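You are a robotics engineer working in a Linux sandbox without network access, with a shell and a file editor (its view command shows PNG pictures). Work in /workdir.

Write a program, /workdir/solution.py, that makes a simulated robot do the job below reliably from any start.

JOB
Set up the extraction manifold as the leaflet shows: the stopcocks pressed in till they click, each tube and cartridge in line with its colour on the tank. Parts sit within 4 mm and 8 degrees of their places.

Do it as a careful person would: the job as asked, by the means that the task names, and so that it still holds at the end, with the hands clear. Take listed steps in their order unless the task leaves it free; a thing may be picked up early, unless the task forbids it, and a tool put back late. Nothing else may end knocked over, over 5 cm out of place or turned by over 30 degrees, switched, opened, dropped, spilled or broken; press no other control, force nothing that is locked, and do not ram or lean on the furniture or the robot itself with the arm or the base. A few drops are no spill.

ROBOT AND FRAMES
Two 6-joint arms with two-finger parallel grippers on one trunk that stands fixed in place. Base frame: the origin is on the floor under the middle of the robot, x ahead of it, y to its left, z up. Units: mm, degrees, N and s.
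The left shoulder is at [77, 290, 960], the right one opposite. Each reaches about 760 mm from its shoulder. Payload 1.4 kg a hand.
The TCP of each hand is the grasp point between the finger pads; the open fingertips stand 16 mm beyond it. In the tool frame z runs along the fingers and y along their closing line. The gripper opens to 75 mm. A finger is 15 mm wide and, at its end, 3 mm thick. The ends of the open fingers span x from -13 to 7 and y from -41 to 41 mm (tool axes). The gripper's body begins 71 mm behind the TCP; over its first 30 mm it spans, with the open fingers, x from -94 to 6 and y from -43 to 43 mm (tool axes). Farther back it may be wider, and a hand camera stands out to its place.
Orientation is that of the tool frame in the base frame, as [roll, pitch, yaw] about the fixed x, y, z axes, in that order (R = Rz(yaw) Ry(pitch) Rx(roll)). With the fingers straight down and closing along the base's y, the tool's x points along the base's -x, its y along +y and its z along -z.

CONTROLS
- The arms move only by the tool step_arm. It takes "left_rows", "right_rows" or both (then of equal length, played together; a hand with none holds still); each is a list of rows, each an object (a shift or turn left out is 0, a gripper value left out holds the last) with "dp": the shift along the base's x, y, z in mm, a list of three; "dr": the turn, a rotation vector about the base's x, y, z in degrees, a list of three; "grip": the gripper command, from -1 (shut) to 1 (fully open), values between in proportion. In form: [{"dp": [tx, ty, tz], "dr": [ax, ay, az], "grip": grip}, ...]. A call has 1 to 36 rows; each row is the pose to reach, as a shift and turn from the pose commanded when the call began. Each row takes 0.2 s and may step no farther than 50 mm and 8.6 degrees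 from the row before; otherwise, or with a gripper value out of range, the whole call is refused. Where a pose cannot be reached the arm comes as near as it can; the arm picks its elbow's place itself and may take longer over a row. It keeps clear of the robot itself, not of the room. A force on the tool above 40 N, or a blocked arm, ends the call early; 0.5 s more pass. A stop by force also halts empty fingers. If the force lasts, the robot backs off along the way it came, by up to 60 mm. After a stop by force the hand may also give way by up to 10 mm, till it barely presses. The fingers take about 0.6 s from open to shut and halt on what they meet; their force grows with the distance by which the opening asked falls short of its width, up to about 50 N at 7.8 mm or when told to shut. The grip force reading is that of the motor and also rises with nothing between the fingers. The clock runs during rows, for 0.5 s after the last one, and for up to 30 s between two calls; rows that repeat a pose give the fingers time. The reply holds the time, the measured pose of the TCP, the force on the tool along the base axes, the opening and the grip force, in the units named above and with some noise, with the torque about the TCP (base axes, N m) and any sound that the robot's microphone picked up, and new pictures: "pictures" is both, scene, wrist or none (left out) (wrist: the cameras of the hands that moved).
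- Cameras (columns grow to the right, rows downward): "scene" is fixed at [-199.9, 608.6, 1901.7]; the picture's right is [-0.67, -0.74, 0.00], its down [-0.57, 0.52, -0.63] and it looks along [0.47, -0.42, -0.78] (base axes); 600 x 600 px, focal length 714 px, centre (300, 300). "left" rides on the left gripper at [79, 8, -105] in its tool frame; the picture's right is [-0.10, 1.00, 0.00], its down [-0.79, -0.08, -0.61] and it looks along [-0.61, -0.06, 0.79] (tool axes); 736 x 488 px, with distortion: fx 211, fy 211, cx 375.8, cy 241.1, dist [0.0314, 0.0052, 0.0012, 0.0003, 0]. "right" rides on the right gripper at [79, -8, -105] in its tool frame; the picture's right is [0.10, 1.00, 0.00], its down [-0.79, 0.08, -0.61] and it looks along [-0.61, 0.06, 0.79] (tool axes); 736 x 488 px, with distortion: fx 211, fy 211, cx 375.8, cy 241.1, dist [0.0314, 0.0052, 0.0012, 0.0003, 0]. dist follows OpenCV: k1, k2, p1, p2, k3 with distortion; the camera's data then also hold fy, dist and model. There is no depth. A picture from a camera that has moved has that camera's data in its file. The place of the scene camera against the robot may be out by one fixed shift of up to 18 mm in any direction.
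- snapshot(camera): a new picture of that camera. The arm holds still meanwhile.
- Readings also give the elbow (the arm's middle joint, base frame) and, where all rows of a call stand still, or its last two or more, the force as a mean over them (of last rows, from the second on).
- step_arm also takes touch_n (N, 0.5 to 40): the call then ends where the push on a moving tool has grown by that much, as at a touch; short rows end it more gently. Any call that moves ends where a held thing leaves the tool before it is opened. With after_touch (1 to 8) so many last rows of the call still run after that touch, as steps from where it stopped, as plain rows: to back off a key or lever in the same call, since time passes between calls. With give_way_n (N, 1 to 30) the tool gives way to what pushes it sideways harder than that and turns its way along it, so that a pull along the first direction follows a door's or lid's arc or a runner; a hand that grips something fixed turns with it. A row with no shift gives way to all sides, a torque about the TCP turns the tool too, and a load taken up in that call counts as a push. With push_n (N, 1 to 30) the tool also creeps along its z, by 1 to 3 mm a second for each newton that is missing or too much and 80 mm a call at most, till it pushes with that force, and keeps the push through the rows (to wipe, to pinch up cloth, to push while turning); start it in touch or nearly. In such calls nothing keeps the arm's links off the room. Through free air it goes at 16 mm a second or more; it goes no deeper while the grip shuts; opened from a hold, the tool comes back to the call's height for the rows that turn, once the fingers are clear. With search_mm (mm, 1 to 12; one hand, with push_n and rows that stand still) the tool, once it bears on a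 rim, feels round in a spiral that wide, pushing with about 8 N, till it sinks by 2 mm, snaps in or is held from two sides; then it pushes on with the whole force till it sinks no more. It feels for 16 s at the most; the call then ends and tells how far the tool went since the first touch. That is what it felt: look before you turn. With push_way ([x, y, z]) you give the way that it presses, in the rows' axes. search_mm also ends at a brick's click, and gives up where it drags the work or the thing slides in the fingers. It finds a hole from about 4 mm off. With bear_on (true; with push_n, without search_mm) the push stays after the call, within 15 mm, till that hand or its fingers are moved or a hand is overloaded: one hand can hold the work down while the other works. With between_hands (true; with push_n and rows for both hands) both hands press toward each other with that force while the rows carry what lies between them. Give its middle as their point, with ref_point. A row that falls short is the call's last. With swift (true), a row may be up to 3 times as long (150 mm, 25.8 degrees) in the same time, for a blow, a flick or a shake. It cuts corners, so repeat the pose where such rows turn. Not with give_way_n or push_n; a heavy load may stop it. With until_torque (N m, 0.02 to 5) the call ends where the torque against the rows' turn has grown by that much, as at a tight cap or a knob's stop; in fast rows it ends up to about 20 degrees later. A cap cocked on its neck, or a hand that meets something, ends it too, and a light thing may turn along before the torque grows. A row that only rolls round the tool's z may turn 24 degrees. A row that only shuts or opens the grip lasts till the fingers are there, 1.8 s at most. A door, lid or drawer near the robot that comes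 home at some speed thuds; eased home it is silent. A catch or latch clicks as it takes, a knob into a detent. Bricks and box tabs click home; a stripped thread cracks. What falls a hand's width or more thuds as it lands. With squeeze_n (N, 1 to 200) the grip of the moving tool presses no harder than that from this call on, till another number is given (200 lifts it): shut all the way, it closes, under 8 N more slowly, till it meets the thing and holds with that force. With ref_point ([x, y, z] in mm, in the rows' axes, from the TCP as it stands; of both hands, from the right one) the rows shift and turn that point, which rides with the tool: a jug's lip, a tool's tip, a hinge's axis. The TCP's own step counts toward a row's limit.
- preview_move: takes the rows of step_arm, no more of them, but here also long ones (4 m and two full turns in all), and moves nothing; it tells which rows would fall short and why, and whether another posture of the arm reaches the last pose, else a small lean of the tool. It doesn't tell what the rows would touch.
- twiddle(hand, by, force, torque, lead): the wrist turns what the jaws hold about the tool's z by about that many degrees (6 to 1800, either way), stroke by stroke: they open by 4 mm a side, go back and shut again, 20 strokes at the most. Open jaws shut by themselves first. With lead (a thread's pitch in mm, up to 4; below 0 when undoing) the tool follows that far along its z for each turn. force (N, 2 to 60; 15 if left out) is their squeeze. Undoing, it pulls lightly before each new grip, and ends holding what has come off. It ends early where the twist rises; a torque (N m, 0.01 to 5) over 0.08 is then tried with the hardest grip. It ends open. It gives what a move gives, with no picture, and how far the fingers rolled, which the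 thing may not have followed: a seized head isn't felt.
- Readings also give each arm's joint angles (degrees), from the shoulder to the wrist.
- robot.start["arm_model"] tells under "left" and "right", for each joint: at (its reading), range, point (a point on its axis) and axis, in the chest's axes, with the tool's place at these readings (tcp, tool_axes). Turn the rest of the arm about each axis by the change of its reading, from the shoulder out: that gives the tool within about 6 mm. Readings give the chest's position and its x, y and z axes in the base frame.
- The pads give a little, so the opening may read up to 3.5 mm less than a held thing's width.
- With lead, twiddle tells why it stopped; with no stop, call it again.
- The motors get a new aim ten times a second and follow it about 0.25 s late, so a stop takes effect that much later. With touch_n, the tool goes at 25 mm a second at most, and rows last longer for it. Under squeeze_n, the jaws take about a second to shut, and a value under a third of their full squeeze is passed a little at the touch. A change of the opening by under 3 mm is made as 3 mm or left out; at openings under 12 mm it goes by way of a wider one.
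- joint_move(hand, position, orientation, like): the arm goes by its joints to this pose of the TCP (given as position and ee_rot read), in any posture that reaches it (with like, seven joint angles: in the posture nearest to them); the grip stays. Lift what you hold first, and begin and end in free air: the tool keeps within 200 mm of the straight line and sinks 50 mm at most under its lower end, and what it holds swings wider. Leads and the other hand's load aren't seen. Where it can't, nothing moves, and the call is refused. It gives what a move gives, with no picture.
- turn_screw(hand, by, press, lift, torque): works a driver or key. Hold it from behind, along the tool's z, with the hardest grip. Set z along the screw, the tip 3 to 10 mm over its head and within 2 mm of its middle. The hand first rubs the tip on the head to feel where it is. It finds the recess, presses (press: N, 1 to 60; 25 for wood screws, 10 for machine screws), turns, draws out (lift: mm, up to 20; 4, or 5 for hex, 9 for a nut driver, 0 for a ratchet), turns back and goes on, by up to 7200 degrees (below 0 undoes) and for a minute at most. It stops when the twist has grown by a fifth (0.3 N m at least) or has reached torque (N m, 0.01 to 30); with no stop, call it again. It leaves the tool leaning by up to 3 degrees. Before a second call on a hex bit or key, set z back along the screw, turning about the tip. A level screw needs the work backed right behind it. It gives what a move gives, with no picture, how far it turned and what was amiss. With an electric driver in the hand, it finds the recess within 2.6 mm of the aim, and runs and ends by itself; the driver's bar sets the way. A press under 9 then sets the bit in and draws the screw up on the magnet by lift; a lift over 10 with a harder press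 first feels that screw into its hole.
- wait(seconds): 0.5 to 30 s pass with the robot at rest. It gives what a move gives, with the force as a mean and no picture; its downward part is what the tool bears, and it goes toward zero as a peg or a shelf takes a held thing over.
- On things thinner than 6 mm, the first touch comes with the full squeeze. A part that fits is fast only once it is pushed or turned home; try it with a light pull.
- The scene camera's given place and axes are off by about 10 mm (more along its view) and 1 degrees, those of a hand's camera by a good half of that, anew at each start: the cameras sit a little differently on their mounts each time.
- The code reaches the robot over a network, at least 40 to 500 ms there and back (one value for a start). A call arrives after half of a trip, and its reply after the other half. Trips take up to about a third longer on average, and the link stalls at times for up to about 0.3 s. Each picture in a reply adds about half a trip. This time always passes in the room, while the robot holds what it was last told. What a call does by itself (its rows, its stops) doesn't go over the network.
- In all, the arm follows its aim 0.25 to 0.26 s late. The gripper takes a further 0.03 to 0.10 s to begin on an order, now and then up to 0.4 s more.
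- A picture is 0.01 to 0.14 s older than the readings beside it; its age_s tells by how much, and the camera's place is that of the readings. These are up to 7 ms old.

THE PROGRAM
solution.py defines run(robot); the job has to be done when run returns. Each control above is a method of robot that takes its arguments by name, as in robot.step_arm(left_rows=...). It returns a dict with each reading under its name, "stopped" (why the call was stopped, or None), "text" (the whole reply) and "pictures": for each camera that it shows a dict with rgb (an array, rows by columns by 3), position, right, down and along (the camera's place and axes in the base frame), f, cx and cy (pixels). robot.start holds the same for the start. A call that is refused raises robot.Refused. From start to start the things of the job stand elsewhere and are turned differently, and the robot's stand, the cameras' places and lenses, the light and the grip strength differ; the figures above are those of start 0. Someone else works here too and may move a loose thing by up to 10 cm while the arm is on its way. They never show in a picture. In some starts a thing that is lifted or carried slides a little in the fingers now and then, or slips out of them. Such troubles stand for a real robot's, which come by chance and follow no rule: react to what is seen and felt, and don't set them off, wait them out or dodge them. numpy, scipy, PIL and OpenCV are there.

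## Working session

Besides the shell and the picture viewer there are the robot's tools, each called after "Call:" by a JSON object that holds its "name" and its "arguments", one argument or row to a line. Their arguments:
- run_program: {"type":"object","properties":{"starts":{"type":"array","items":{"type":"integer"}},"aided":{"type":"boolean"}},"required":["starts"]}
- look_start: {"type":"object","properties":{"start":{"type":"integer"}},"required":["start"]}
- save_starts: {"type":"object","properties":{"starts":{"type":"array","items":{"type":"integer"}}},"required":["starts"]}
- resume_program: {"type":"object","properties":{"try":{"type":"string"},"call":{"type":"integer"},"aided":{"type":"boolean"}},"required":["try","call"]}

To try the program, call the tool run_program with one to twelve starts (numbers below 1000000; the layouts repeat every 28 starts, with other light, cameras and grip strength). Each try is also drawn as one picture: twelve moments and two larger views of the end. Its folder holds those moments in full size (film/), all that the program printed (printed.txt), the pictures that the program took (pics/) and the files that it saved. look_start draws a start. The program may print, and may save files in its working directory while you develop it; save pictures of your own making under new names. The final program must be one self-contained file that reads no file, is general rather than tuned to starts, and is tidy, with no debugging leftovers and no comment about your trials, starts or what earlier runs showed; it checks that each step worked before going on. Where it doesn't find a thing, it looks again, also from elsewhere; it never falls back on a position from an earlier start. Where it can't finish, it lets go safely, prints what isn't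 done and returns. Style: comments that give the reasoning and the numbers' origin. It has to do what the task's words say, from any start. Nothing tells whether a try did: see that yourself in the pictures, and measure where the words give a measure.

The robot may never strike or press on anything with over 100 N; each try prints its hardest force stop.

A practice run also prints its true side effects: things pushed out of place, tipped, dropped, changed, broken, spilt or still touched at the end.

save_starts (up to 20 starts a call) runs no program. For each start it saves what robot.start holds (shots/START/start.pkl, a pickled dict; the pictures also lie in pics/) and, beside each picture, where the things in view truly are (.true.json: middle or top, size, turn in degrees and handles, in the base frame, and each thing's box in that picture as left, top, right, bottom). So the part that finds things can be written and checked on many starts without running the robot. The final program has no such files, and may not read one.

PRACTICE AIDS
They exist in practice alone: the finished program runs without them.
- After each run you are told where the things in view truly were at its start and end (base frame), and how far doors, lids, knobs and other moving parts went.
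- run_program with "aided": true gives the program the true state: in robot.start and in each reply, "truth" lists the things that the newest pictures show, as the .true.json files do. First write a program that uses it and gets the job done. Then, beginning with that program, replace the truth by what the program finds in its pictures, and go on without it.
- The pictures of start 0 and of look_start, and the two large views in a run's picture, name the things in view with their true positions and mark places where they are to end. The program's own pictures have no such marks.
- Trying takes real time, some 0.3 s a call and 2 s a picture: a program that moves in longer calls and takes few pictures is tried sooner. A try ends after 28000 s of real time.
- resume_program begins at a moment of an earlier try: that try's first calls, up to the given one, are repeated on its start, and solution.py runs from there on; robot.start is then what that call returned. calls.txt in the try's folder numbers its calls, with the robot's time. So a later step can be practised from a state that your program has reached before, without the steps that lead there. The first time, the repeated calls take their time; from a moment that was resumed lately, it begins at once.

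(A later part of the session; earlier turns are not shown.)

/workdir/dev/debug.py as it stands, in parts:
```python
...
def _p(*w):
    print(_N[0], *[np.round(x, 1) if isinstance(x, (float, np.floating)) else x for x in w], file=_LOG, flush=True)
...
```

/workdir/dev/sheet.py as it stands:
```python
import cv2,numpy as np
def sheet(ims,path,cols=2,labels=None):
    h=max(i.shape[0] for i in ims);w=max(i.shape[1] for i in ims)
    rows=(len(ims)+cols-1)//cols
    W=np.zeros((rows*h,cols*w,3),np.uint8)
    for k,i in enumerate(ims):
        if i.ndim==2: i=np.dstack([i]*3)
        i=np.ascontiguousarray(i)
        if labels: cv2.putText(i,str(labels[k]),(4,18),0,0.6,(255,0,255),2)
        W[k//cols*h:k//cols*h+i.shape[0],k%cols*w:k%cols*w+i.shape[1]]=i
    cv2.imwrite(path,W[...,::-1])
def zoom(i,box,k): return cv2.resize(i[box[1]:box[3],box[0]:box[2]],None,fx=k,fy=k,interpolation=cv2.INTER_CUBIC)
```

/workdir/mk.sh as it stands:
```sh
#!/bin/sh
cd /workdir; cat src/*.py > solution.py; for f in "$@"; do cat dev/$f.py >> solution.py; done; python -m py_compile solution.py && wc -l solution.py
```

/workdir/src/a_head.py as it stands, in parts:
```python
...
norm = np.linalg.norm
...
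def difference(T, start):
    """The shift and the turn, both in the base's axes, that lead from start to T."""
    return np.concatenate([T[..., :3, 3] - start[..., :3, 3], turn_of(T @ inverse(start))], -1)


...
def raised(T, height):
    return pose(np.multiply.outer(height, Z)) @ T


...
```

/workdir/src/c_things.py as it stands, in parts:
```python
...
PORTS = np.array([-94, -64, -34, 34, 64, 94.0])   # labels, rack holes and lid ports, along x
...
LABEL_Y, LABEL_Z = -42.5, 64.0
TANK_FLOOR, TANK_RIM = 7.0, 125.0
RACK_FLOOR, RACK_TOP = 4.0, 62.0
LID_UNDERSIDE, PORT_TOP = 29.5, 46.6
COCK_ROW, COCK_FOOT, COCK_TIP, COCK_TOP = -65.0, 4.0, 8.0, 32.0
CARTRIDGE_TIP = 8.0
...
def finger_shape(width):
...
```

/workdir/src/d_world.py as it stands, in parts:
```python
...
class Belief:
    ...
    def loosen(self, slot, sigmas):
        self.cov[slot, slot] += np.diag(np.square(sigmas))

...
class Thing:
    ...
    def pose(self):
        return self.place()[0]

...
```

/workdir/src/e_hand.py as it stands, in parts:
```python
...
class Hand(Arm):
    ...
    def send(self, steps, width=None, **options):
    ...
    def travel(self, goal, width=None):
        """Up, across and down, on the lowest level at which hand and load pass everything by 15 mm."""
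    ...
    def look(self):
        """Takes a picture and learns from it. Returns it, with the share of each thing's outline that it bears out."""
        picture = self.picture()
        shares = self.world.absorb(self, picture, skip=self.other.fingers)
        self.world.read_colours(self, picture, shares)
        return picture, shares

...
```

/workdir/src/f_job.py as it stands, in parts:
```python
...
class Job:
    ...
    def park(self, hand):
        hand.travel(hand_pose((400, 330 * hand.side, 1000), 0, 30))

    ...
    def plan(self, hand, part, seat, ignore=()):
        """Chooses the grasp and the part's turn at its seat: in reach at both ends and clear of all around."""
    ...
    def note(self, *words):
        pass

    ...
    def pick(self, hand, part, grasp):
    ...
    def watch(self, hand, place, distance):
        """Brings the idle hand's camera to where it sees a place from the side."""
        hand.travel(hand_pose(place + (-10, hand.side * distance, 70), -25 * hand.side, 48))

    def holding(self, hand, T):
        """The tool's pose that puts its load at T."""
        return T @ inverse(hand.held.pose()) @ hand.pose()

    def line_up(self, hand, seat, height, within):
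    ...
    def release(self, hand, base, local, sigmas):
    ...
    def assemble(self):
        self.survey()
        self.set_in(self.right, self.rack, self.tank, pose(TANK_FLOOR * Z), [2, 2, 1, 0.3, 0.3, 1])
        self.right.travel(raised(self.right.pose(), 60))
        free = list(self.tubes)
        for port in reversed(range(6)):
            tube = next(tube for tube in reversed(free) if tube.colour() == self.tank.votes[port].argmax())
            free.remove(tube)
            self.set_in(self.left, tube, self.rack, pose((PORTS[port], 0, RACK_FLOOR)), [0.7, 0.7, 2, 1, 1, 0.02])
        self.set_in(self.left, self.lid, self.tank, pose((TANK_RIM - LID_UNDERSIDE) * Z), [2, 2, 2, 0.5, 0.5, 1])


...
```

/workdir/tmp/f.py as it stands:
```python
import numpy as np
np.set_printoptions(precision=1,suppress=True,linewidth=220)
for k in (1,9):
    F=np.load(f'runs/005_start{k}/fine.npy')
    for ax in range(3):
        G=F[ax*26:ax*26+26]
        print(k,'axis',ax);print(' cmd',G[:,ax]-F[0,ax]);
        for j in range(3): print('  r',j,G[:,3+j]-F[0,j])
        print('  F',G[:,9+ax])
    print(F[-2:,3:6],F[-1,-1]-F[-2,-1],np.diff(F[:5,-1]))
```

```bash
cd /workdir && ls runs/006_start1 | head -8 && grep -v "step" runs/006_start1/log.txt | cut -c1-200 | head -75
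```

```text
calls.pkl
calls.txt
film
film.png
log.txt
pics
printed.txt
s0004.pkl
4   look r jump [ 0.  0.  0. -0.  0. -0.] finge 0.99 
4   search r cartridge board True [0.71, 0.71, 0.72] [ 446.5 -254.4  740. ]
4   search r rack True [0.83, 0.52, 0.53] [ 556.1 -247.   748. ]
4   search r tank True [0.88, 0.88, 0.88] [528.6  52.6 740. ]
7   look r jump [-1.3  0.6 -0.   0.1 -0.3 -1.7] finge 0.99 cartrB 1.00 rack 0.83 stopc 0.47 cartr 0.36 
10   look r jump [-2.   2.3 -0.9 -0.3  0.1  0.1] finge 0.97 tank 0.95 cartrB 0.97 rack 0.83 cartr 0.63 
13   look r jump [ 0.1 -0.8  0.6  0.2 -0.2 -0.5] finge 0.96 cartrB 1.00 rack 0.87 cartr 0.94 
19   look l jump [ 0.  0.  0. -0.  0. -0.] finge 1.00 
19   search l tube board True [0.78, 0.78, 0.78] [543.9 355.8 740. ]
19   search l lid False [0.52, 0.45, 0.1] [510. 300. 748.]
19   search l tank True [0.92] [543.4  42.2 740. ]
22   look l jump [-3.5  0.5  0.4 -0.3 -0.   0. ] finge 1.00 tank 1.00 tube B 0.61 tube 0.82 
22   search l lid True [0.87, 0.85, 0.29] [414.7 342.5 748. ]
26   look l jump [ 1.   0.2 -1.6  0.3  0.4  0. ] finge 1.00 tank 0.98 tube B 0.97 cartrB 1.00 rack 0.81 lid 1.00 tube 0.94 stopc 0.50 cartr 0.68 
29   look l jump [-1.3 -1.9 -0.2 -0.1 -0.2 -0. ] finge 0.93 tank 1.00 tube B 1.00 tube 0.86 
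32 * plan rack 50.0 90.0 90.0 2.5 12.4
35   look r jump [ 1.7 -0.7 -0.7 -0.1  0.1  0.1] rack 0.86 
38   look r jump [-0.9 -1.   0.3  0.1 -0.   0. ] cartrB 0.93 rack 0.81 
42 * gripped 12.9 [ 0.9  0.4 -0.8 -0.1  0.2 -0.1]
43   look r jump [ 0.   0.1  0.3  0.  -0.1  0. ] cartrB 0.93 rack* 0.92 ('held', array([-0.7, -0.2,  0.2, -0.1, -1.2, -0. ]))
45   look r jump [ 0.  -0.2 -0.2 -0.  -0.   0. ] rack* 0.87 ('held', array([-0.1,  0. ,  0.2, -0. , -0.1, -0. ]))
54   look l jump [ 0.8  0.5 -0.1  0.1 -0.1 -0.1] finge 0.93 tank 0.58 tube B 1.00 rack* 0.84 tube 0.71 ('held', array([-0.,  0., -0.,  0., -0.,  0.]))
55   look r jump [-0.6  2.3  0.3  0.2  0.   0.3] rack* 0.76 tube 0.97 ('held', array([-0. , -0.1,  0.1,  0. , -0.1, -0. ]))
55 * lined up [-0.6  1.2 -1.5  0.1  0.1  0.2]
60   look l jump [-0.1 -0.  -0.1  0.  -0.  -0. ] finge 0.94 tank 0.60 tube B 1.00 rack* 0.53 tube 0.71 ('held', array([-0., -0.,  0., -0., -0., -0.]))
61   look r jump [ 0.   0.2 -0.1 -0.  -0.  -0. ] rack* 0.64 tube 0.67 ('held', array([-0., -0., -0., -0., -0., -0.]))
61 * lined up [ 0.3 -0.3  0.9 -0.1 -0.   0. ]
62 * lowered 110.0 [ -0.5  -1.1 107.9  -0.3   0.3  -0.1] [ 4.6  5.3 -0.2] None
63 * lowered 90.0 [-1.3 -1.  90.3 -0.1  0.2 -0. ] [ 2.5  3.  -0.9] None
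64 * lowered 70.0 [-0.9  0.2 70.8  0.1 -0.1  0. ] [ 2.7  3.1 -0.5] None
65 * lowered 50.0 [ 0.2 -0.8 52.4  0.  -0.1 -0.2] [-1.4  0.1 -0.8] None
66 * lowered 30.0 [ 0.  -0.5 28.2  0.  -0.  -0.1] [-2.8 -1.4  0. ] None
67 * lowered 10.0 [-0.1  0.3 10.6  0.  -0.  -0.1] [-1.4 -0.3  0.1] None
68 * lowered 4.0 [ 0.9 -0.1  3.7  0.1 -0.1 -0.1] [-0.5  0.  -1.6] None
69 * lowered -2.0 [ 2.2  0.2  0.4 -0.  -0.4 -0.1] [-5.4 -4.6  1.9] None
70   look r jump [-0.2  0.4  1.1  0.2 -0.1 -0.1] tank 0.91 cartrB 0.82 rack* 0.64 tube 0.94 ('held', array([-0., -0., -0., -0.,  0., -0.]))
71   look l jump [-0.3 -0.3  0.1  0.   0.   0. ] finge 0.94 tank 0.53 tube B 1.00 rack* 0.63 tube 0.72 ('held', array([ 0.,  0.,  0.,  0.,  0., -0.]))
71 * before release [ 2.   0.7  1.4  0.2 -0.5 -0.1]
74   look r jump [-0.2 -1.2 -1.9 -0.1  0.1  0. ] tank 1.00 cartrB 0.50 rack 0.83 tube 0.94 
75   look l jump [-0.1 -0.1  0.   0.  -0.   0. ] finge 0.94 tank 0.68 tube B 1.00 rack 0.77 tube 0.72 
75 * released [ 1.7  0.7  1.   0.1 -0.1  0.1]
76 * plan tube 40.0 80.0 80.0 2.0 22.4
79   look l jump [-0.   0.6 -0.5 -0.   0.   0.1] tank 0.80 tube B 0.97 rack 0.77 tube 0.89 
83   look l jump [-0.4 -0.7 -0.5 -0.   0.1 -0. ] tank 0.90 tube B 1.00 rack 0.74 tube 0.56 
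85 * gripped 14.8 [ 1.3 -0.8 -1.3  0.2  0.3 -0.2]
86   look l jump [-0.1 -1.2 -0.   0.   0.  -0.2] tank 0.80 tube B 1.00 rack 0.79 tube 0.56 tube* 1.00 ('held', array([-0.1,  0.5, -0.1,  0.1, -0.2, -0.1]))
88   look l jump [-0.2 -0.3 -0.9  0.  -0.   0. ] tank 0.77 tube B 1.00 rack 0.80 tube 0.89 tube* 0.96 ('held', array([-0.1, -0. , -0. ,  0. , -0.2, -0. ]))
104   look r jump [ 0.3 -1.2 -0.9  0.   0.1 -0.2] tank 0.82 cartrB 1.00 rack 0.87 tube* 0.86 cartr 0.92 ('held', array([ 0.1,  0. , -0.1, -0. ,  0.1,  0. ]))
105   look l jump [-1.3 -1.9  0.9 -0.1 -0.2 -0.1] tank 1.00 cartrB 1.00 rack 0.90 tube* 1.00 ('held', array([ 0.3,  0.2,  0.4, -0.2,  0.8,  0.2]))
105 * lined up [-0.3 -2.9  2.6  0.1  0.2 -0. ]
116   look r jump [-0.1 -0.6 -0.2  0.   0.  -0.1] tank 0.82 cartrB 1.00 rack 0.83 tube* 0.95 cartr 0.88 ('held', array([-0.1, -0. ,  0.1,  0. , -0.1, -0. ]))
117   look l jump [-0.3 -0.5  0.1  0.1  0.  -0.1] tank 0.94 cartrB 0.98 rack 0.89 tube* 1.00 ('held', array([-0. ,  0.1,  0. , -0.1,  0. ,  0.1]))
117 * lined up [-0.6 -0.2 -0.9  0.2 -0.2 -0.1]
118 * lowered 50.0 [-0.7  1.3 51.2  0.3  0.1 -0. ] [-1.2  0.   1.7] None
119 * lowered 30.0 [ 0.1  0.5 30.6  0.1  0.2 -0. ] [ 1.2 -1.1  0.7] None
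120 * lowered 10.0 [ 0.8  0.2 10.   0.1  0.2  0.1] [ 0.4 -0.1  0.7] None
121 * lowered 4.0 [ 0.7 -0.7  1.7 -0.1 -0.1 -0. ] [ 3.7 -2.1  0.7] None
122 * lowered -2.0 [ 1.1 -0.2  1.1 -0.2 -0.3  0. ] [ 1.9 -1.4  4.4] None
123   look l jump [-0.1 -0.4  0.5 -0.1  0.  -0. ] tank 1.00 cartrB 0.98 rack 0.84 tube* 0.88 ('held', array([ 0.1,  0. , -0. , -0. ,  0.1,  0. ]))
124   look r jump [-0.1 -0.1 -0.1  0.  -0.1  0. ] tank 0.82 cartrB 0.95 rack 0.79 tube* 1.00 cartr 0.92 ('held', array([-0. ,  0. , -0.1,  0. , -0.1, -0. ]))
124 * before release [ 0.7 -0.7  1.7 -0.3 -0.3 -0. ]
127   look l jump [ 0.3  1.3 -1.2  0.2 -0.   0.1] tank 0.88 cartrB 0.98 rack 0.79 tube 0.97 
128   look r jump [ 0. -0. -0.  0. -0.  0.] tank 0.87 cartrB 1.00 rack 0.80 tube 0.97 cartr 0.92 
128 * released [-0.2 -0.4  1.7 -1.  -0.  -0. ]
128 * plan tube 40.0 90.0 80.0 2.0 5.5
132   look l jump [-0.4 -0.9  0.1 -0.1  0.  -0.1] tube B 1.00 rack 1.00 tube 0.56 
135   look l jump [-0.  -0.4 -0.1  0.   0.1 -0.1] tube B 1.00 rack 1.00 tube 0.41 
139 * gripped 14.8 [ 1.3 -0.4 -0.1 -0.2  0.3 -0.1]
140   look l jump [-0.2 -0.  -0.7 -0.1  0.1 -0. ] tube B 1.00 rack 0.92 tube 0.47 tube* 1.00 ('held', array([-0.2,  0.3, -0.2,  0. ,  0.6, -0. ]))
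142   look l jump [-0.2  1.4 -0.5  0.   0.   0.1] tube B 1.00 rack 0.93 tube 0.74 tube* 0.96 ('held', array([-0.1, -0. , -0.1,  0. , -0.2, -0. ]))
149   look r jump [ 0.2 -0.3 -0.5  0.  -0.  -0. ] tank 0.84 cartrB 0.98 rack 0.76 tube* 0.87 tube 0.97 ('held', array([ 0.,  0., -0., -0., -0.,  0.]))
150   look l jump [-0.7 -0.1 -0.1  0.  -0.  -0.1] tank 0.96 cartrB 0.87 rack 0.85 tube* 1.00 tube 1.00 ('held', array([ 0.1,  0.1,  0.2, -0.1,  0.3,  0.1]))
150 * lined up [-1.2  0.2 -2.9  0.3  0.5 -0.2]
154   look r jump [ 0.1  0.3 -0.1 -0.  -0.   0. ] tank 0.81 cartrB 1.00 rack 0.76 tube* 0.96 tube 1.00 ('held', array([-0. , -0. ,  0. ,  0. , -0.1, -0. ]))
155   look l jump [ 0.1  0.1  0.4 -0.1 -0.1  0. ] tank 1.00 cartrB 0.87 rack 0.85 tube* 0.96 tube 0.94 ('held', array([ 0.1,  0.1, -0.1, -0.1,  0.1,  0. ]))
```

View /workdir/runs/006_start1/film.png

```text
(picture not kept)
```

```bash
cd /workdir && grep -E "\* (plan|gripped|before|released)" runs/006_start4/log.txt | cut -c1-120; tail -42 runs/006_start1/log.txt | cut -c1-190; tail -3 runs/006_start1/calls.txt | cut -c1-150; tail -2 runs/006_start4/calls.txt | cut -c1-150; ls runs/006_start1/s*.pkl runs/006_start4/s*.pkl | awk -F/ '{a[$2]=$3} END{for(k in a) print k,a[k]}'
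```

```text
30 * plan rack 35.0 100.0 100.0 2.1 2.0
40 * gripped 13.1 [-0.1  0.1 -0.7  0.1  0.1  0.1]
78 * before release [ 0.6  1.2  1.2  0.2 -0.3  0.1]
82 * released [ 0.1  0.8  1.2  0.  -0.1  0.1]
83 * plan tube 55.0 90.0 40.0 2.8 36.5
100 * gripped 15.0 [ 0.9 -1.1 -0.1  0.1 -0.1  0. ]
121 * before release [ 2.5 -2.2  5.  -1.3 -0.1  0.4]
125 * released [ 0.1 -0.4  1.3 -1.1  0.9 -0. ]
125 * plan tube 40.0 100.0 30.0 2.0 10.6
133 * gripped 14.6 [-0.1 -0.5 -0.8  0.1  0.1 -0.1]
172 * before release [ 1.3 -1.7  1.2 -0.1 -0.2 -0.1]
176 * released [ 0.7 -0.4  1.4  0.3  0.4 -0. ]
176 * plan tube 35.0 100.0 70.0 1.8 4.7
187 * gripped 14.6 [ 0.2 -0.1 -1.3  0.1 -0.1  0. ]
211 * before release [ 0.6 -0.7  1.2 -0.2 -0.3  0. ]
215 * released [ 0.  0.  0.  0.  0. -0.]
215 * plan tube 35.0 120.0 80.0 1.9 2.7
228 * gripped 14.8 [ 1.3 -0.3  0.8 -0.1  0.   0. ]
247 * before release [ 0.9 -0.4  0.4  0.3  0.   0.2]
251 * released [ 0.  0.  0.  0. -0. -0.]
251 * plan tube 30.0 90.0 20.0 1.5 3.4
264 * gripped 15.0 [ 1.5  0.8 -1.  -0.1  0.4 -0.2]
292 * before release [-0.5  0.5  1.6 -0.   0.2 -0.2]
296 * released [-0.2  0.1  2.   0.5  0.3 -0. ]
296 * plan tube 35.0 100.0 100.0 1.8 27.1
304 * gripped 14.6 [-0.5  0.2 -0.6  0.2 -0.1  0. ]
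334 * before release [ 0.9  0.1  1.8 -0.2 -0.3 -0. ]
338 * released [ 0.1  0.3  1.2 -0.4  0.4  0. ]
338 * plan lid 30.0 60.0 60.0 3.3 1.6
347 * gripped 23.1 [ 0.8 -0.4 -0.4  0.3  0.2  0. ]
371 * before release [ 1.  -1.6  1.2 -0.4 -0.5 -0.1]
375 * released [ 0.2 -1.1  1.4  0.1  0.1  0.1]
312     step l 7 [ 0.1  0.3 40.1] [-0. -0.  0.]  -> [543.4, 132.6, 886.9] F [0.5, 0.4, -1.0] w 22.8 0.1 
313   look l jump [-0.3 -0.7 -1.1  0.  -0.  -0. ] tank 0.84 tube B 1.00 rack 0.56 tube 0.22 
314   look r jump [-0.   0.1 -0.1 -0.  -0.  -0. ] tank 0.67 rack 0.50 lid 1.00 tube 0.15 
314 * released [ 0.2  0.1  1.4  0.3 -0.   0. ]
314 * plan lid 30.0 80.0 80.0 1.6 1.9
315     step l 1 [-0.   0.1 12. ] [-0. -0. -0.]  -> [542.8, 133.7, 899.4] F [-0.7, -0.4, -1.1] w 22.8 0.1 
316     step l 10 [-124.   205.5   -2. ] [  0.8   6.3 -13.1]  -> [419.3, 340.5, 898.7] F [3.2, 0.8, 0.3] w 37.6 0.0 
317     step l 3 [ -0.9  -1.9 -62.8] [-0.4  0.2 -0.5]  -> [418.2, 339.1, 838.0] F [0.1, -0.1, 2.4] w 37.6 0.0 
318   look l jump [ 0.1 -0.1  0.5  0.   0.1  0.1] tank 0.87 tube B 0.95 rack 0.62 lid 0.93 tube 0.00 
319     step l 1 [-0.  -0.4 -6.2] [-0.1 -0.1  0.1]  -> [418.3, 338.7, 831.3] F [0.4, -0.7, 1.6] w 37.6 0.1 
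320     step l 4 [ -0.3  -0.1 -31.2] [-0.  -0.2  0.3] {'touch_n': 10} -> [417.6, 336.8, 800.3] F [-0.2, 0.9, 1.1] w 37.6 0.0 
321   look l jump [-0.1  1.   0.2  0.   0.   0.2] tank 0.88 tube B 0.93 rack 0.59 lid 0.95 tube 0.00 
322     step l 1 [ 0.3  0.6 -0.2] [ 0.1  0.1 -0.1]  -> [417.7, 337.5, 800.1] F [-3.6, -0.2, 3.6] w 37.6 0.0 
323     step l 2 [0. 0. 0.] [0. 0. 0.]  -> [418.2, 337.7, 800.1] F [-2.7, -1.0, 3.4] w 23.2 50.8 
323 * gripped 23.2 [ 0.3 -0.  -0.1  0.1  0.1  0.1]
324   look l jump [ 0.2 -0.1  0.6  0.  -0.   0. ] tank 0.88 tube B 0.88 rack 0.56 lid* 0.93 tube 0.00 ('held', array([-0.1, -0.1,  0.1, -0. ,  0.1, -0.1]))
325     step l 8 [ 0.2 -0.  45.5] [ 0. -0.  0.]  -> [413.7, 336.9, 840.2] F [0.8, -0.4, -4.7] w 23.2 50.6 
326   look l jump [-0.  -0.  -0.7  0.1  0.1  0.1] tank 0.91 tube B 1.00 rack 0.62 lid* 0.88 tube 0.00 ('held', array([-0.,  0.,  0.,  0.,  0.,  0.]))
327     step r 4 [ -0.7 -95.4  -1.7] [-0.3  0.4 -0.1]  -> [538.9, -189.8, 934.0] F [2.1, 0.6, 0.5] w 20.9 0.0 
328     step l 5 [  0.2  -0.1 106.2] [ 0. -0.  0.]  -> [415.3, 338.0, 946.9] F [0.4, -0.7, -5.9] w 23.2 51.2 
329     step l 13 [ 129.3 -297.5    1.8] [-0.4 -2.1 -6.8]  -> [544.7, 39.6, 949.9] F [-5.5, 3.9, -5.2] w 23.2 51.3 
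330     step l 1 [  0.1   0.8 -13.2] [-0.1  0.3  0.4]  -> [542.5, 42.2, 932.9] F [6.4, -4.8, -1.4] w 23.2 51.1 
331     step l 1 [ 1.8 -1.5 -4.1] [-0.4 -0.6  0.3]  -> [544.8, 41.2, 930.5] F [3.3, -1.7, -1.6] w 23.2 51.5 
332     step l 1 [ 0.  -0.7 -2.2] [-0.2 -0.1 -0.2]  -> [545.0, 41.0, 926.8] F [3.6, -2.3, -2.6] w 23.2 51.0 
333     step l 1 [-0.2 -0.6  0.7] [-0.2 -0.1 -0.1]  -> [544.8, 40.1, 927.3] F [2.3, -1.3, -3.6] w 23.2 50.7 
334   look r jump [-0.4 -0.5 -0.   0.  -0.  -0.1] tank 0.52 cartrB 1.00 rack 0.48 lid* 0.58 tube 0.00 ('held', array([-0.,  0.,  0.,  0., -0.,  0.]))
335   look l jump [ 0.3 -0.2 -0.6  0.   0.1 -0.1] tank 0.95 cartrB 0.45 rack 0.25 lid* 0.21 tube 0.00 ('held', array([ 0.1,  0. , -0.1,  0.1,  0. ,  0. ]))
335 * lined up [-0.4 -0.4 -1.  -0.2  0.3 -0.2]
336     step l 3 [  0.2  -0.  -13. ] [ 0.2 -0.3  0.2] {'touch_n': 8} -> [545.1, 39.4, 913.9] F [3.6, -2.4, -2.9] w 23.2 51.0 
336 * lowered 21.5 [ 0.1 -0.9 21.2 -0.3 -0.   0. ] [ 3.6 -2.4 -2.9] None
337     step l 4 [ -0.    0.4 -17.2] [ 0.3  0.  -0. ] {'touch_n': 8} -> [545.4, 40.2, 900.0] F [4.1, -2.8, 2.8] w 23.2 50.8 
337 * lowered 4.0 [ 0.6  0.3  7.4 -0.1 -0.4 -0.1] [ 4.1 -2.8  2.8] None
338     step l 2 [-0.3 -0.5 -9.4] [0.1 0.4 0.1] {'touch_n': 8} -> [543.4, 39.1, 899.3] F [-5.1, 2.9, -2.0] w 23.2 50.7 {'stopped': "stopped in row 2 (left hand): the force on the tool change
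338 * lowered -2.0 [-1.4 -0.9  6.8 -0.2 -0.4 -0.2] [-5.1  2.9 -2. ] stopped in row 2 (left hand): the force on the tool changed by as much as was asked; the commanded pose now lies on the ro
339   look l jump [ 1.   0.6  0.   0.  -0.   0. ] tank 0.69 cartrB 0.00 rack 0.05 lid* 0.22 ('held', array([ 0.,  0., -0.,  0.,  0.,  0.]))
340   look r jump [-0.2  0.   0.3 -0.  -0.  -0. ] tank 0.66 cartrB 1.00 rack 0.42 lid* 0.18 tube 0.00 ('held', array([-0.,  0., -0.,  0., -0.,  0.]))
340 * before release [-0.3 -0.3  6.8 -0.2 -0.4 -0.1]
341     step l 2 [0. 0. 0.] [0. 0. 0.]  -> [543.6, 39.4, 899.7] F [-0.3, 0.3, -0.6] w 31.2 0.0 
342     step l 7 [-0.1  0.5 40. ] [ 0. -0. -0.]  -> [545.3, 39.5, 940.1] F [-3.5, 2.6, -1.1] w 31.2 0.1 
343   look l jump [-0.3 -0.5  0.  -0.  -0.  -0. ] tank 0.89 rack 0.11 lid 0.94 
344   look r jump [-0.1  0.   0.1 -0.  -0.  -0. ] tank 0.65 cartrB 1.00 rack 0.39 lid 0.77 tube 0.93 
344 * released [-0.9  0.2  1.2  0.1 -0.   0.5]
342 439.1 s step_arm
343 439.2 s snapshot
344 440.1 s snapshot
374 433.4 s snapshot
375 434.3 s snapshot
006_start1 s0344.pkl
006_start4 s0375.pkl
```

```bash
cd /workdir && cat > dev/vs.py <<'E'
import sys,cv2,numpy as np
sys.path.insert(0,'/workdir/dev')
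from sheet import sheet
# vs.py run box scale n n n
d=sys.argv[1];b=[int(x) for x in sys.argv[2].split(',')];k=float(sys.argv[3]);ns=sys.argv[4:]
ims=[cv2.resize(cv2.imread('/workdir/runs/%s/v%04d.jpg'%(d,int(n)))[2*b[1]:2*b[3],2*b[0]:2*b[2],::-1],None,fx=k/2,fy=k/2,interpolation=cv2.INTER_AREA if k<2 else cv2.INTER_CUBIC) for n in ns]
sheet(ims,'/workdir/tmp/s0.png',max(1,min(len(ims),int(1600//ims[0].shape[1]))),labels=ns)
E
python dev/vs.py 006_start1 130,150,640,488 1.5 314 326 334 335
```

```text
(no output)
```

View /workdir/tmp/s0.png

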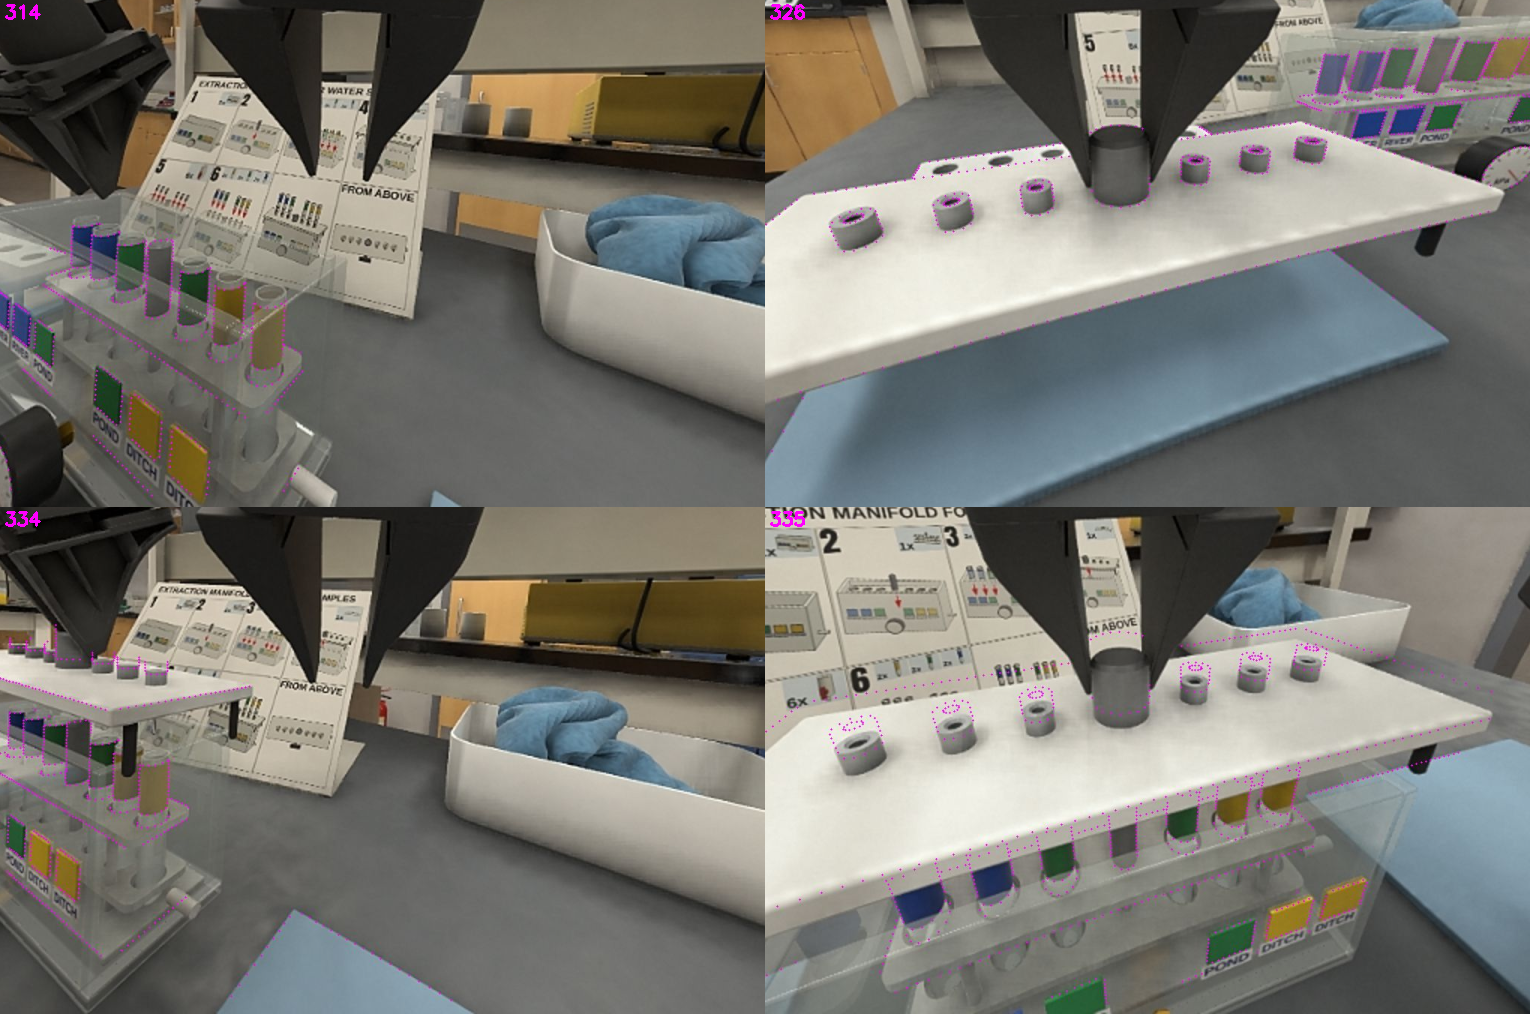

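```bash
cd /workdir && sed -i 's/^TANK_FLOOR, TANK_RIM = 7.0, 125.0/TANK_FLOOR, TANK_RIM = 8.0, 125.0/; s/^RACK_FLOOR, RACK_TOP = 4.0, 62.0/RACK_FLOOR, RACK_TOP = 6.0, 62.0/; s/^LID_UNDERSIDE, PORT_TOP = 29.5, 46.6/LID_SEAT, LID_UNDERSIDE, PORT_TOP = 97.0, 29.5, 46.6/' src/c_things.py && sed -i 's/pose((TANK_RIM - LID_UNDERSIDE) \* Z)/pose(LID_SEAT * Z)/' src/f_job.py && cat > dev/resume.py <<'E'


def _restore(job, st):
    W = job.world; n = len(st["mean"]); C = np.zeros((n, n)); C[np.triu_indices(n)] = st["cov"]
    W.belief.mean, W.belief.cov = st["mean"].copy(), C + C.T - np.diag(np.diag(C))
    hands = {h.name: h for h in job.hands}
    for t, (p, local, found, votes) in zip(W.things, st["things"]):
        t.parent = None if p is None else hands[p] if isinstance(p, str) else W.things[p]
        t.local, t.found = local, found
        if votes.shape == t.votes.shape: t.votes = votes
        if isinstance(t, Part) and isinstance(p, str): hands[p].held = t
    for name, d in st["arms"].items():
        for k, v in d.items():
            if v is not None: setattr(hands[name], k, v)
        hands[name].fingers.shape = finger_shape(hands[name].width)
def _resumed(robot, tries):
    """tries: list of (first folder, state file); picks the one whose reading fits."""
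    best = None
    for first, state in tries:
        st = pickle.load(open("/workdir/runs/" + state, "rb"))
        if "left_position" not in robot.start: best = (0, first, st); break
        d = sum(norm(st["arms"][h]["reading"][:3, 3] - robot.start[h + "_position"]) for h in ("left", "right"))
        if best is None or d < best[0]: best = (d, first, st)
    _p("resumed", best[:2])
    robot.start = pickle.load(open("/workdir/runs/" + best[1] + "/calls.pkl", "rb"))[0]
    job = Job(robot); _restore(job, best[2]); return job
E
cat > dev/ex4.py <<'E'
def _run(robot):
    job = _resumed(robot, [("006_start1", "006_start1/s0344.pkl"), ("006_start4", "006_start4/s0375.pkl")])
    h = job.right
    job.park(job.left)
    for part, base, local in ((job.stopcocks[5], job.lid, pose((PORTS[0], 0, PORT_TOP - COCK_TIP))),
                              (job.cartridges[2], job.stopcocks[5], pose((0, 0, COCK_TOP - CARTRIDGE_TIP)))):
        grasp, spin = job.plan(h, part, base.pose() @ local)
        local = local @ pose(degrees=spin * Z); seat = lambda: base.pose() @ local
        job.pick(h, part, grasp)
        job.watch(h.other, seat()[:3, 3], 150)
        h.travel(job.holding(h, raised(seat(), part.entry + 15)))
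        job.line_up(h, seat, part.entry + 3, 0.35)
        for k in range(22):
            rep = h.send([[0, 0, -2, 0, 0, 0]] * 3)
            if k % 2:
                job.world.belief.loosen(part.slot, [.3, .3, 1, 1, 1, .3]); job.world.belief.loosen(h.rest, [1, 1, 1, .3, .3, .3])
                h.look(); h.other.look()
            job.note("press", k, difference(part.pose(), seat()), h.force, h.belief.mean[h.rest], rep["text"][:150] if "click" in rep["text"] else "")
            if h.force[2] > 33 or rep["stopped"] or "click" in rep["text"]: break
        while h.force[2] > 3: h.send([[0, 0, 2, 0, 0, 0]] * 3)
        job.release(h, base, local, [.5, .5, 2, 1, 1, 3])
E
./mk.sh debug resume ex4
```

```text
1153 solution.py
```

Call:
{"name": "resume_program", "arguments": {
  "try": "runs/006_start1",
  "call": 342,
  "aided": true
}}

```text
start 1: the program ran to its end; ended at 683 s after 186 calls; force stops 0; side effects: none; picture: runs/007_start1/film.png
truly, at the start (base frame, mm): manifold tank middle [529.0, 29.0, 802.0], turned -89.0 degrees; manifold rack middle [554.0, -263.0, 803.0], turned -88.0 degrees; manifold lid middle [416.0, 339.0, 780.0], turned -83.0 degrees; collection tube middle [547.0, 295.0, 798.0], turned -83.0 degrees; collection tube middle [532.0, 414.0, 798.0], turned -83.0 degrees; collection tube middle [527.0, 454.0, 798.0], turned -83.0 degrees; collection tube middle [542.0, 335.0, 798.0], turned -83.0 degrees; collection tube middle [552.0, 255.0, 798.0], turned -83.0 degrees; collection tube middle [537.0, 374.0, 798.0], turned -83.0 degrees; extraction cartridge middle [444.0, -246.0, 785.0], turned -88.0 degrees; extraction cartridge middle [447.0, -366.0, 785.0], turned -88.0 degrees; extraction cartridge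 middle [445.0, -286.0, 785.0], turned -88.0 degrees; extraction cartridge middle [442.0, -166.0, 785.0], turned -88.0 degrees; extraction cartridge middle [443.0, -206.0, 785.0], turned -88.0 degrees; extraction cartridge middle [446.0, -326.0, 785.0], turned -88.0 degrees; stopcock middle [373.0, -168.0, 768.0], turned -88.0 degrees
truly, at the end (base frame, mm): manifold tank middle [531.0, 31.0, 802.0], turned -90.0 degrees; manifold rack middle [545.0, 42.0, 803.0], turned -90.0 degrees; manifold lid middle [545.0, 44.0, 869.0], turned -90.0 degrees; collection tube middle [545.0, 108.0, 804.0], turned -72.0 degrees; collection tube middle [546.0, 137.0, 804.0], turned -92.0 degrees; collection tube middle [546.0, 76.0, 804.0], turned -121.0 degrees; collection tube middle [546.0, 9.0, 804.0], turned -100.0 degrees; collection tube middle [545.0, -52.0, 804.0], turned -87.0 degrees; collection tube middle [546.0, -22.0, 804.0], turned -100.0 degrees; extraction cartridge middle [546.0, 138.0, 938.0], turned -66.0 degrees; extraction cartridge middle [447.0, -366.0, 785.0], turned -88.0 degrees; extraction cartridge middle [445.0, -286.0, 785.0], turned -88.0 degrees; extraction cartridge middle [442.0, -166.0, 785.0], turned -88.0 degrees; extraction cartridge middle [443.0, -206.0, 785.0], turned -88.0 degrees; extraction cartridge middle [446.0, -326.0, 785.0], turned -88.0 degrees; stopcock middle [373.0, -168.0, 768.0], turned -88.0 degrees
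real 875
```

```bash
cd /workdir && ls && ls runs src dev && wc -l src/*.py && cat dev/ex4.py && cat mk.sh
```

```text
__pycache__
dev
mk.sh
pics
runs
shots
solution.py
src
start0
tmp
dev:
base0.py
calviews.py
debug.py
errm.py
errm2.py
errm3.py
ex1.py
ex2.py
ex3.py
ex4.py
fing0.py
fing1.py
geo.py
gfit.py
gfit2.py
gfit3.py
kin.py
load.py
meas.py
off1.py
reach.py
resume.py
sfm.py
sheet.py
vs.py

runs:
003_start0
004_start0
004_start6
005_start1
005_start10
005_start11
005_start14
005_start18
005_start19
005_start21
005_start24
005_start25
005_start27
005_start4
005_start9
006_start1
006_start4
007_start1

src:
a_head.py
b_shape.py
c_things.py
d_world.py
e_hand.py
f_job.py
   75 src/a_head.py
  187 src/b_shape.py
  147 src/c_things.py
  326 src/d_world.py
  132 src/e_hand.py
  183 src/f_job.py
 1050 total
def _run(robot):
    job = _resumed(robot, [("006_start1", "006_start1/s0344.pkl"), ("006_start4", "006_start4/s0375.pkl")])
    h = job.right
    job.park(job.left)
    for part, base, local in ((job.stopcocks[5], job.lid, pose((PORTS[0], 0, PORT_TOP - COCK_TIP))),
                              (job.cartridges[2], job.stopcocks[5], pose((0, 0, COCK_TOP - CARTRIDGE_TIP)))):
        grasp, spin = job.plan(h, part, base.pose() @ local)
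        local = local @ pose(degrees=spin * Z); seat = lambda: base.pose() @ local
        job.pick(h, part, grasp)
        job.watch(h.other, seat()[:3, 3], 150)
        h.travel(job.holding(h, raised(seat(), part.entry + 15)))
        job.line_up(h, seat, part.entry + 3, 0.35)
        for k in range(22):
            rep = h.send([[0, 0, -2, 0, 0, 0]] * 3)
            if k % 2:
                job.world.belief.loosen(part.slot, [.3, .3, 1, 1, 1, .3]); job.world.belief.loosen(h.rest, [1, 1, 1, .3, .3, .3])
                h.look(); h.other.look()
            job.note("press", k, difference(part.pose(), seat()), h.force, h.belief.mean[h.rest], rep["text"][:150] if "click" in rep["text"] else "")
            if h.force[2] > 33 or rep["stopped"] or "click" in rep["text"]: break
        while h.force[2] > 3: h.send([[0, 0, 2, 0, 0, 0]] * 3)
        job.release(h, base, local, [.5, .5, 2, 1, 1, 3])
#!/bin/sh
cd /workdir; cat src/*.py > solution.py; for f in "$@"; do cat dev/$f.py >> solution.py; done; python -m py_compile solution.py && wc -l solution.py
```

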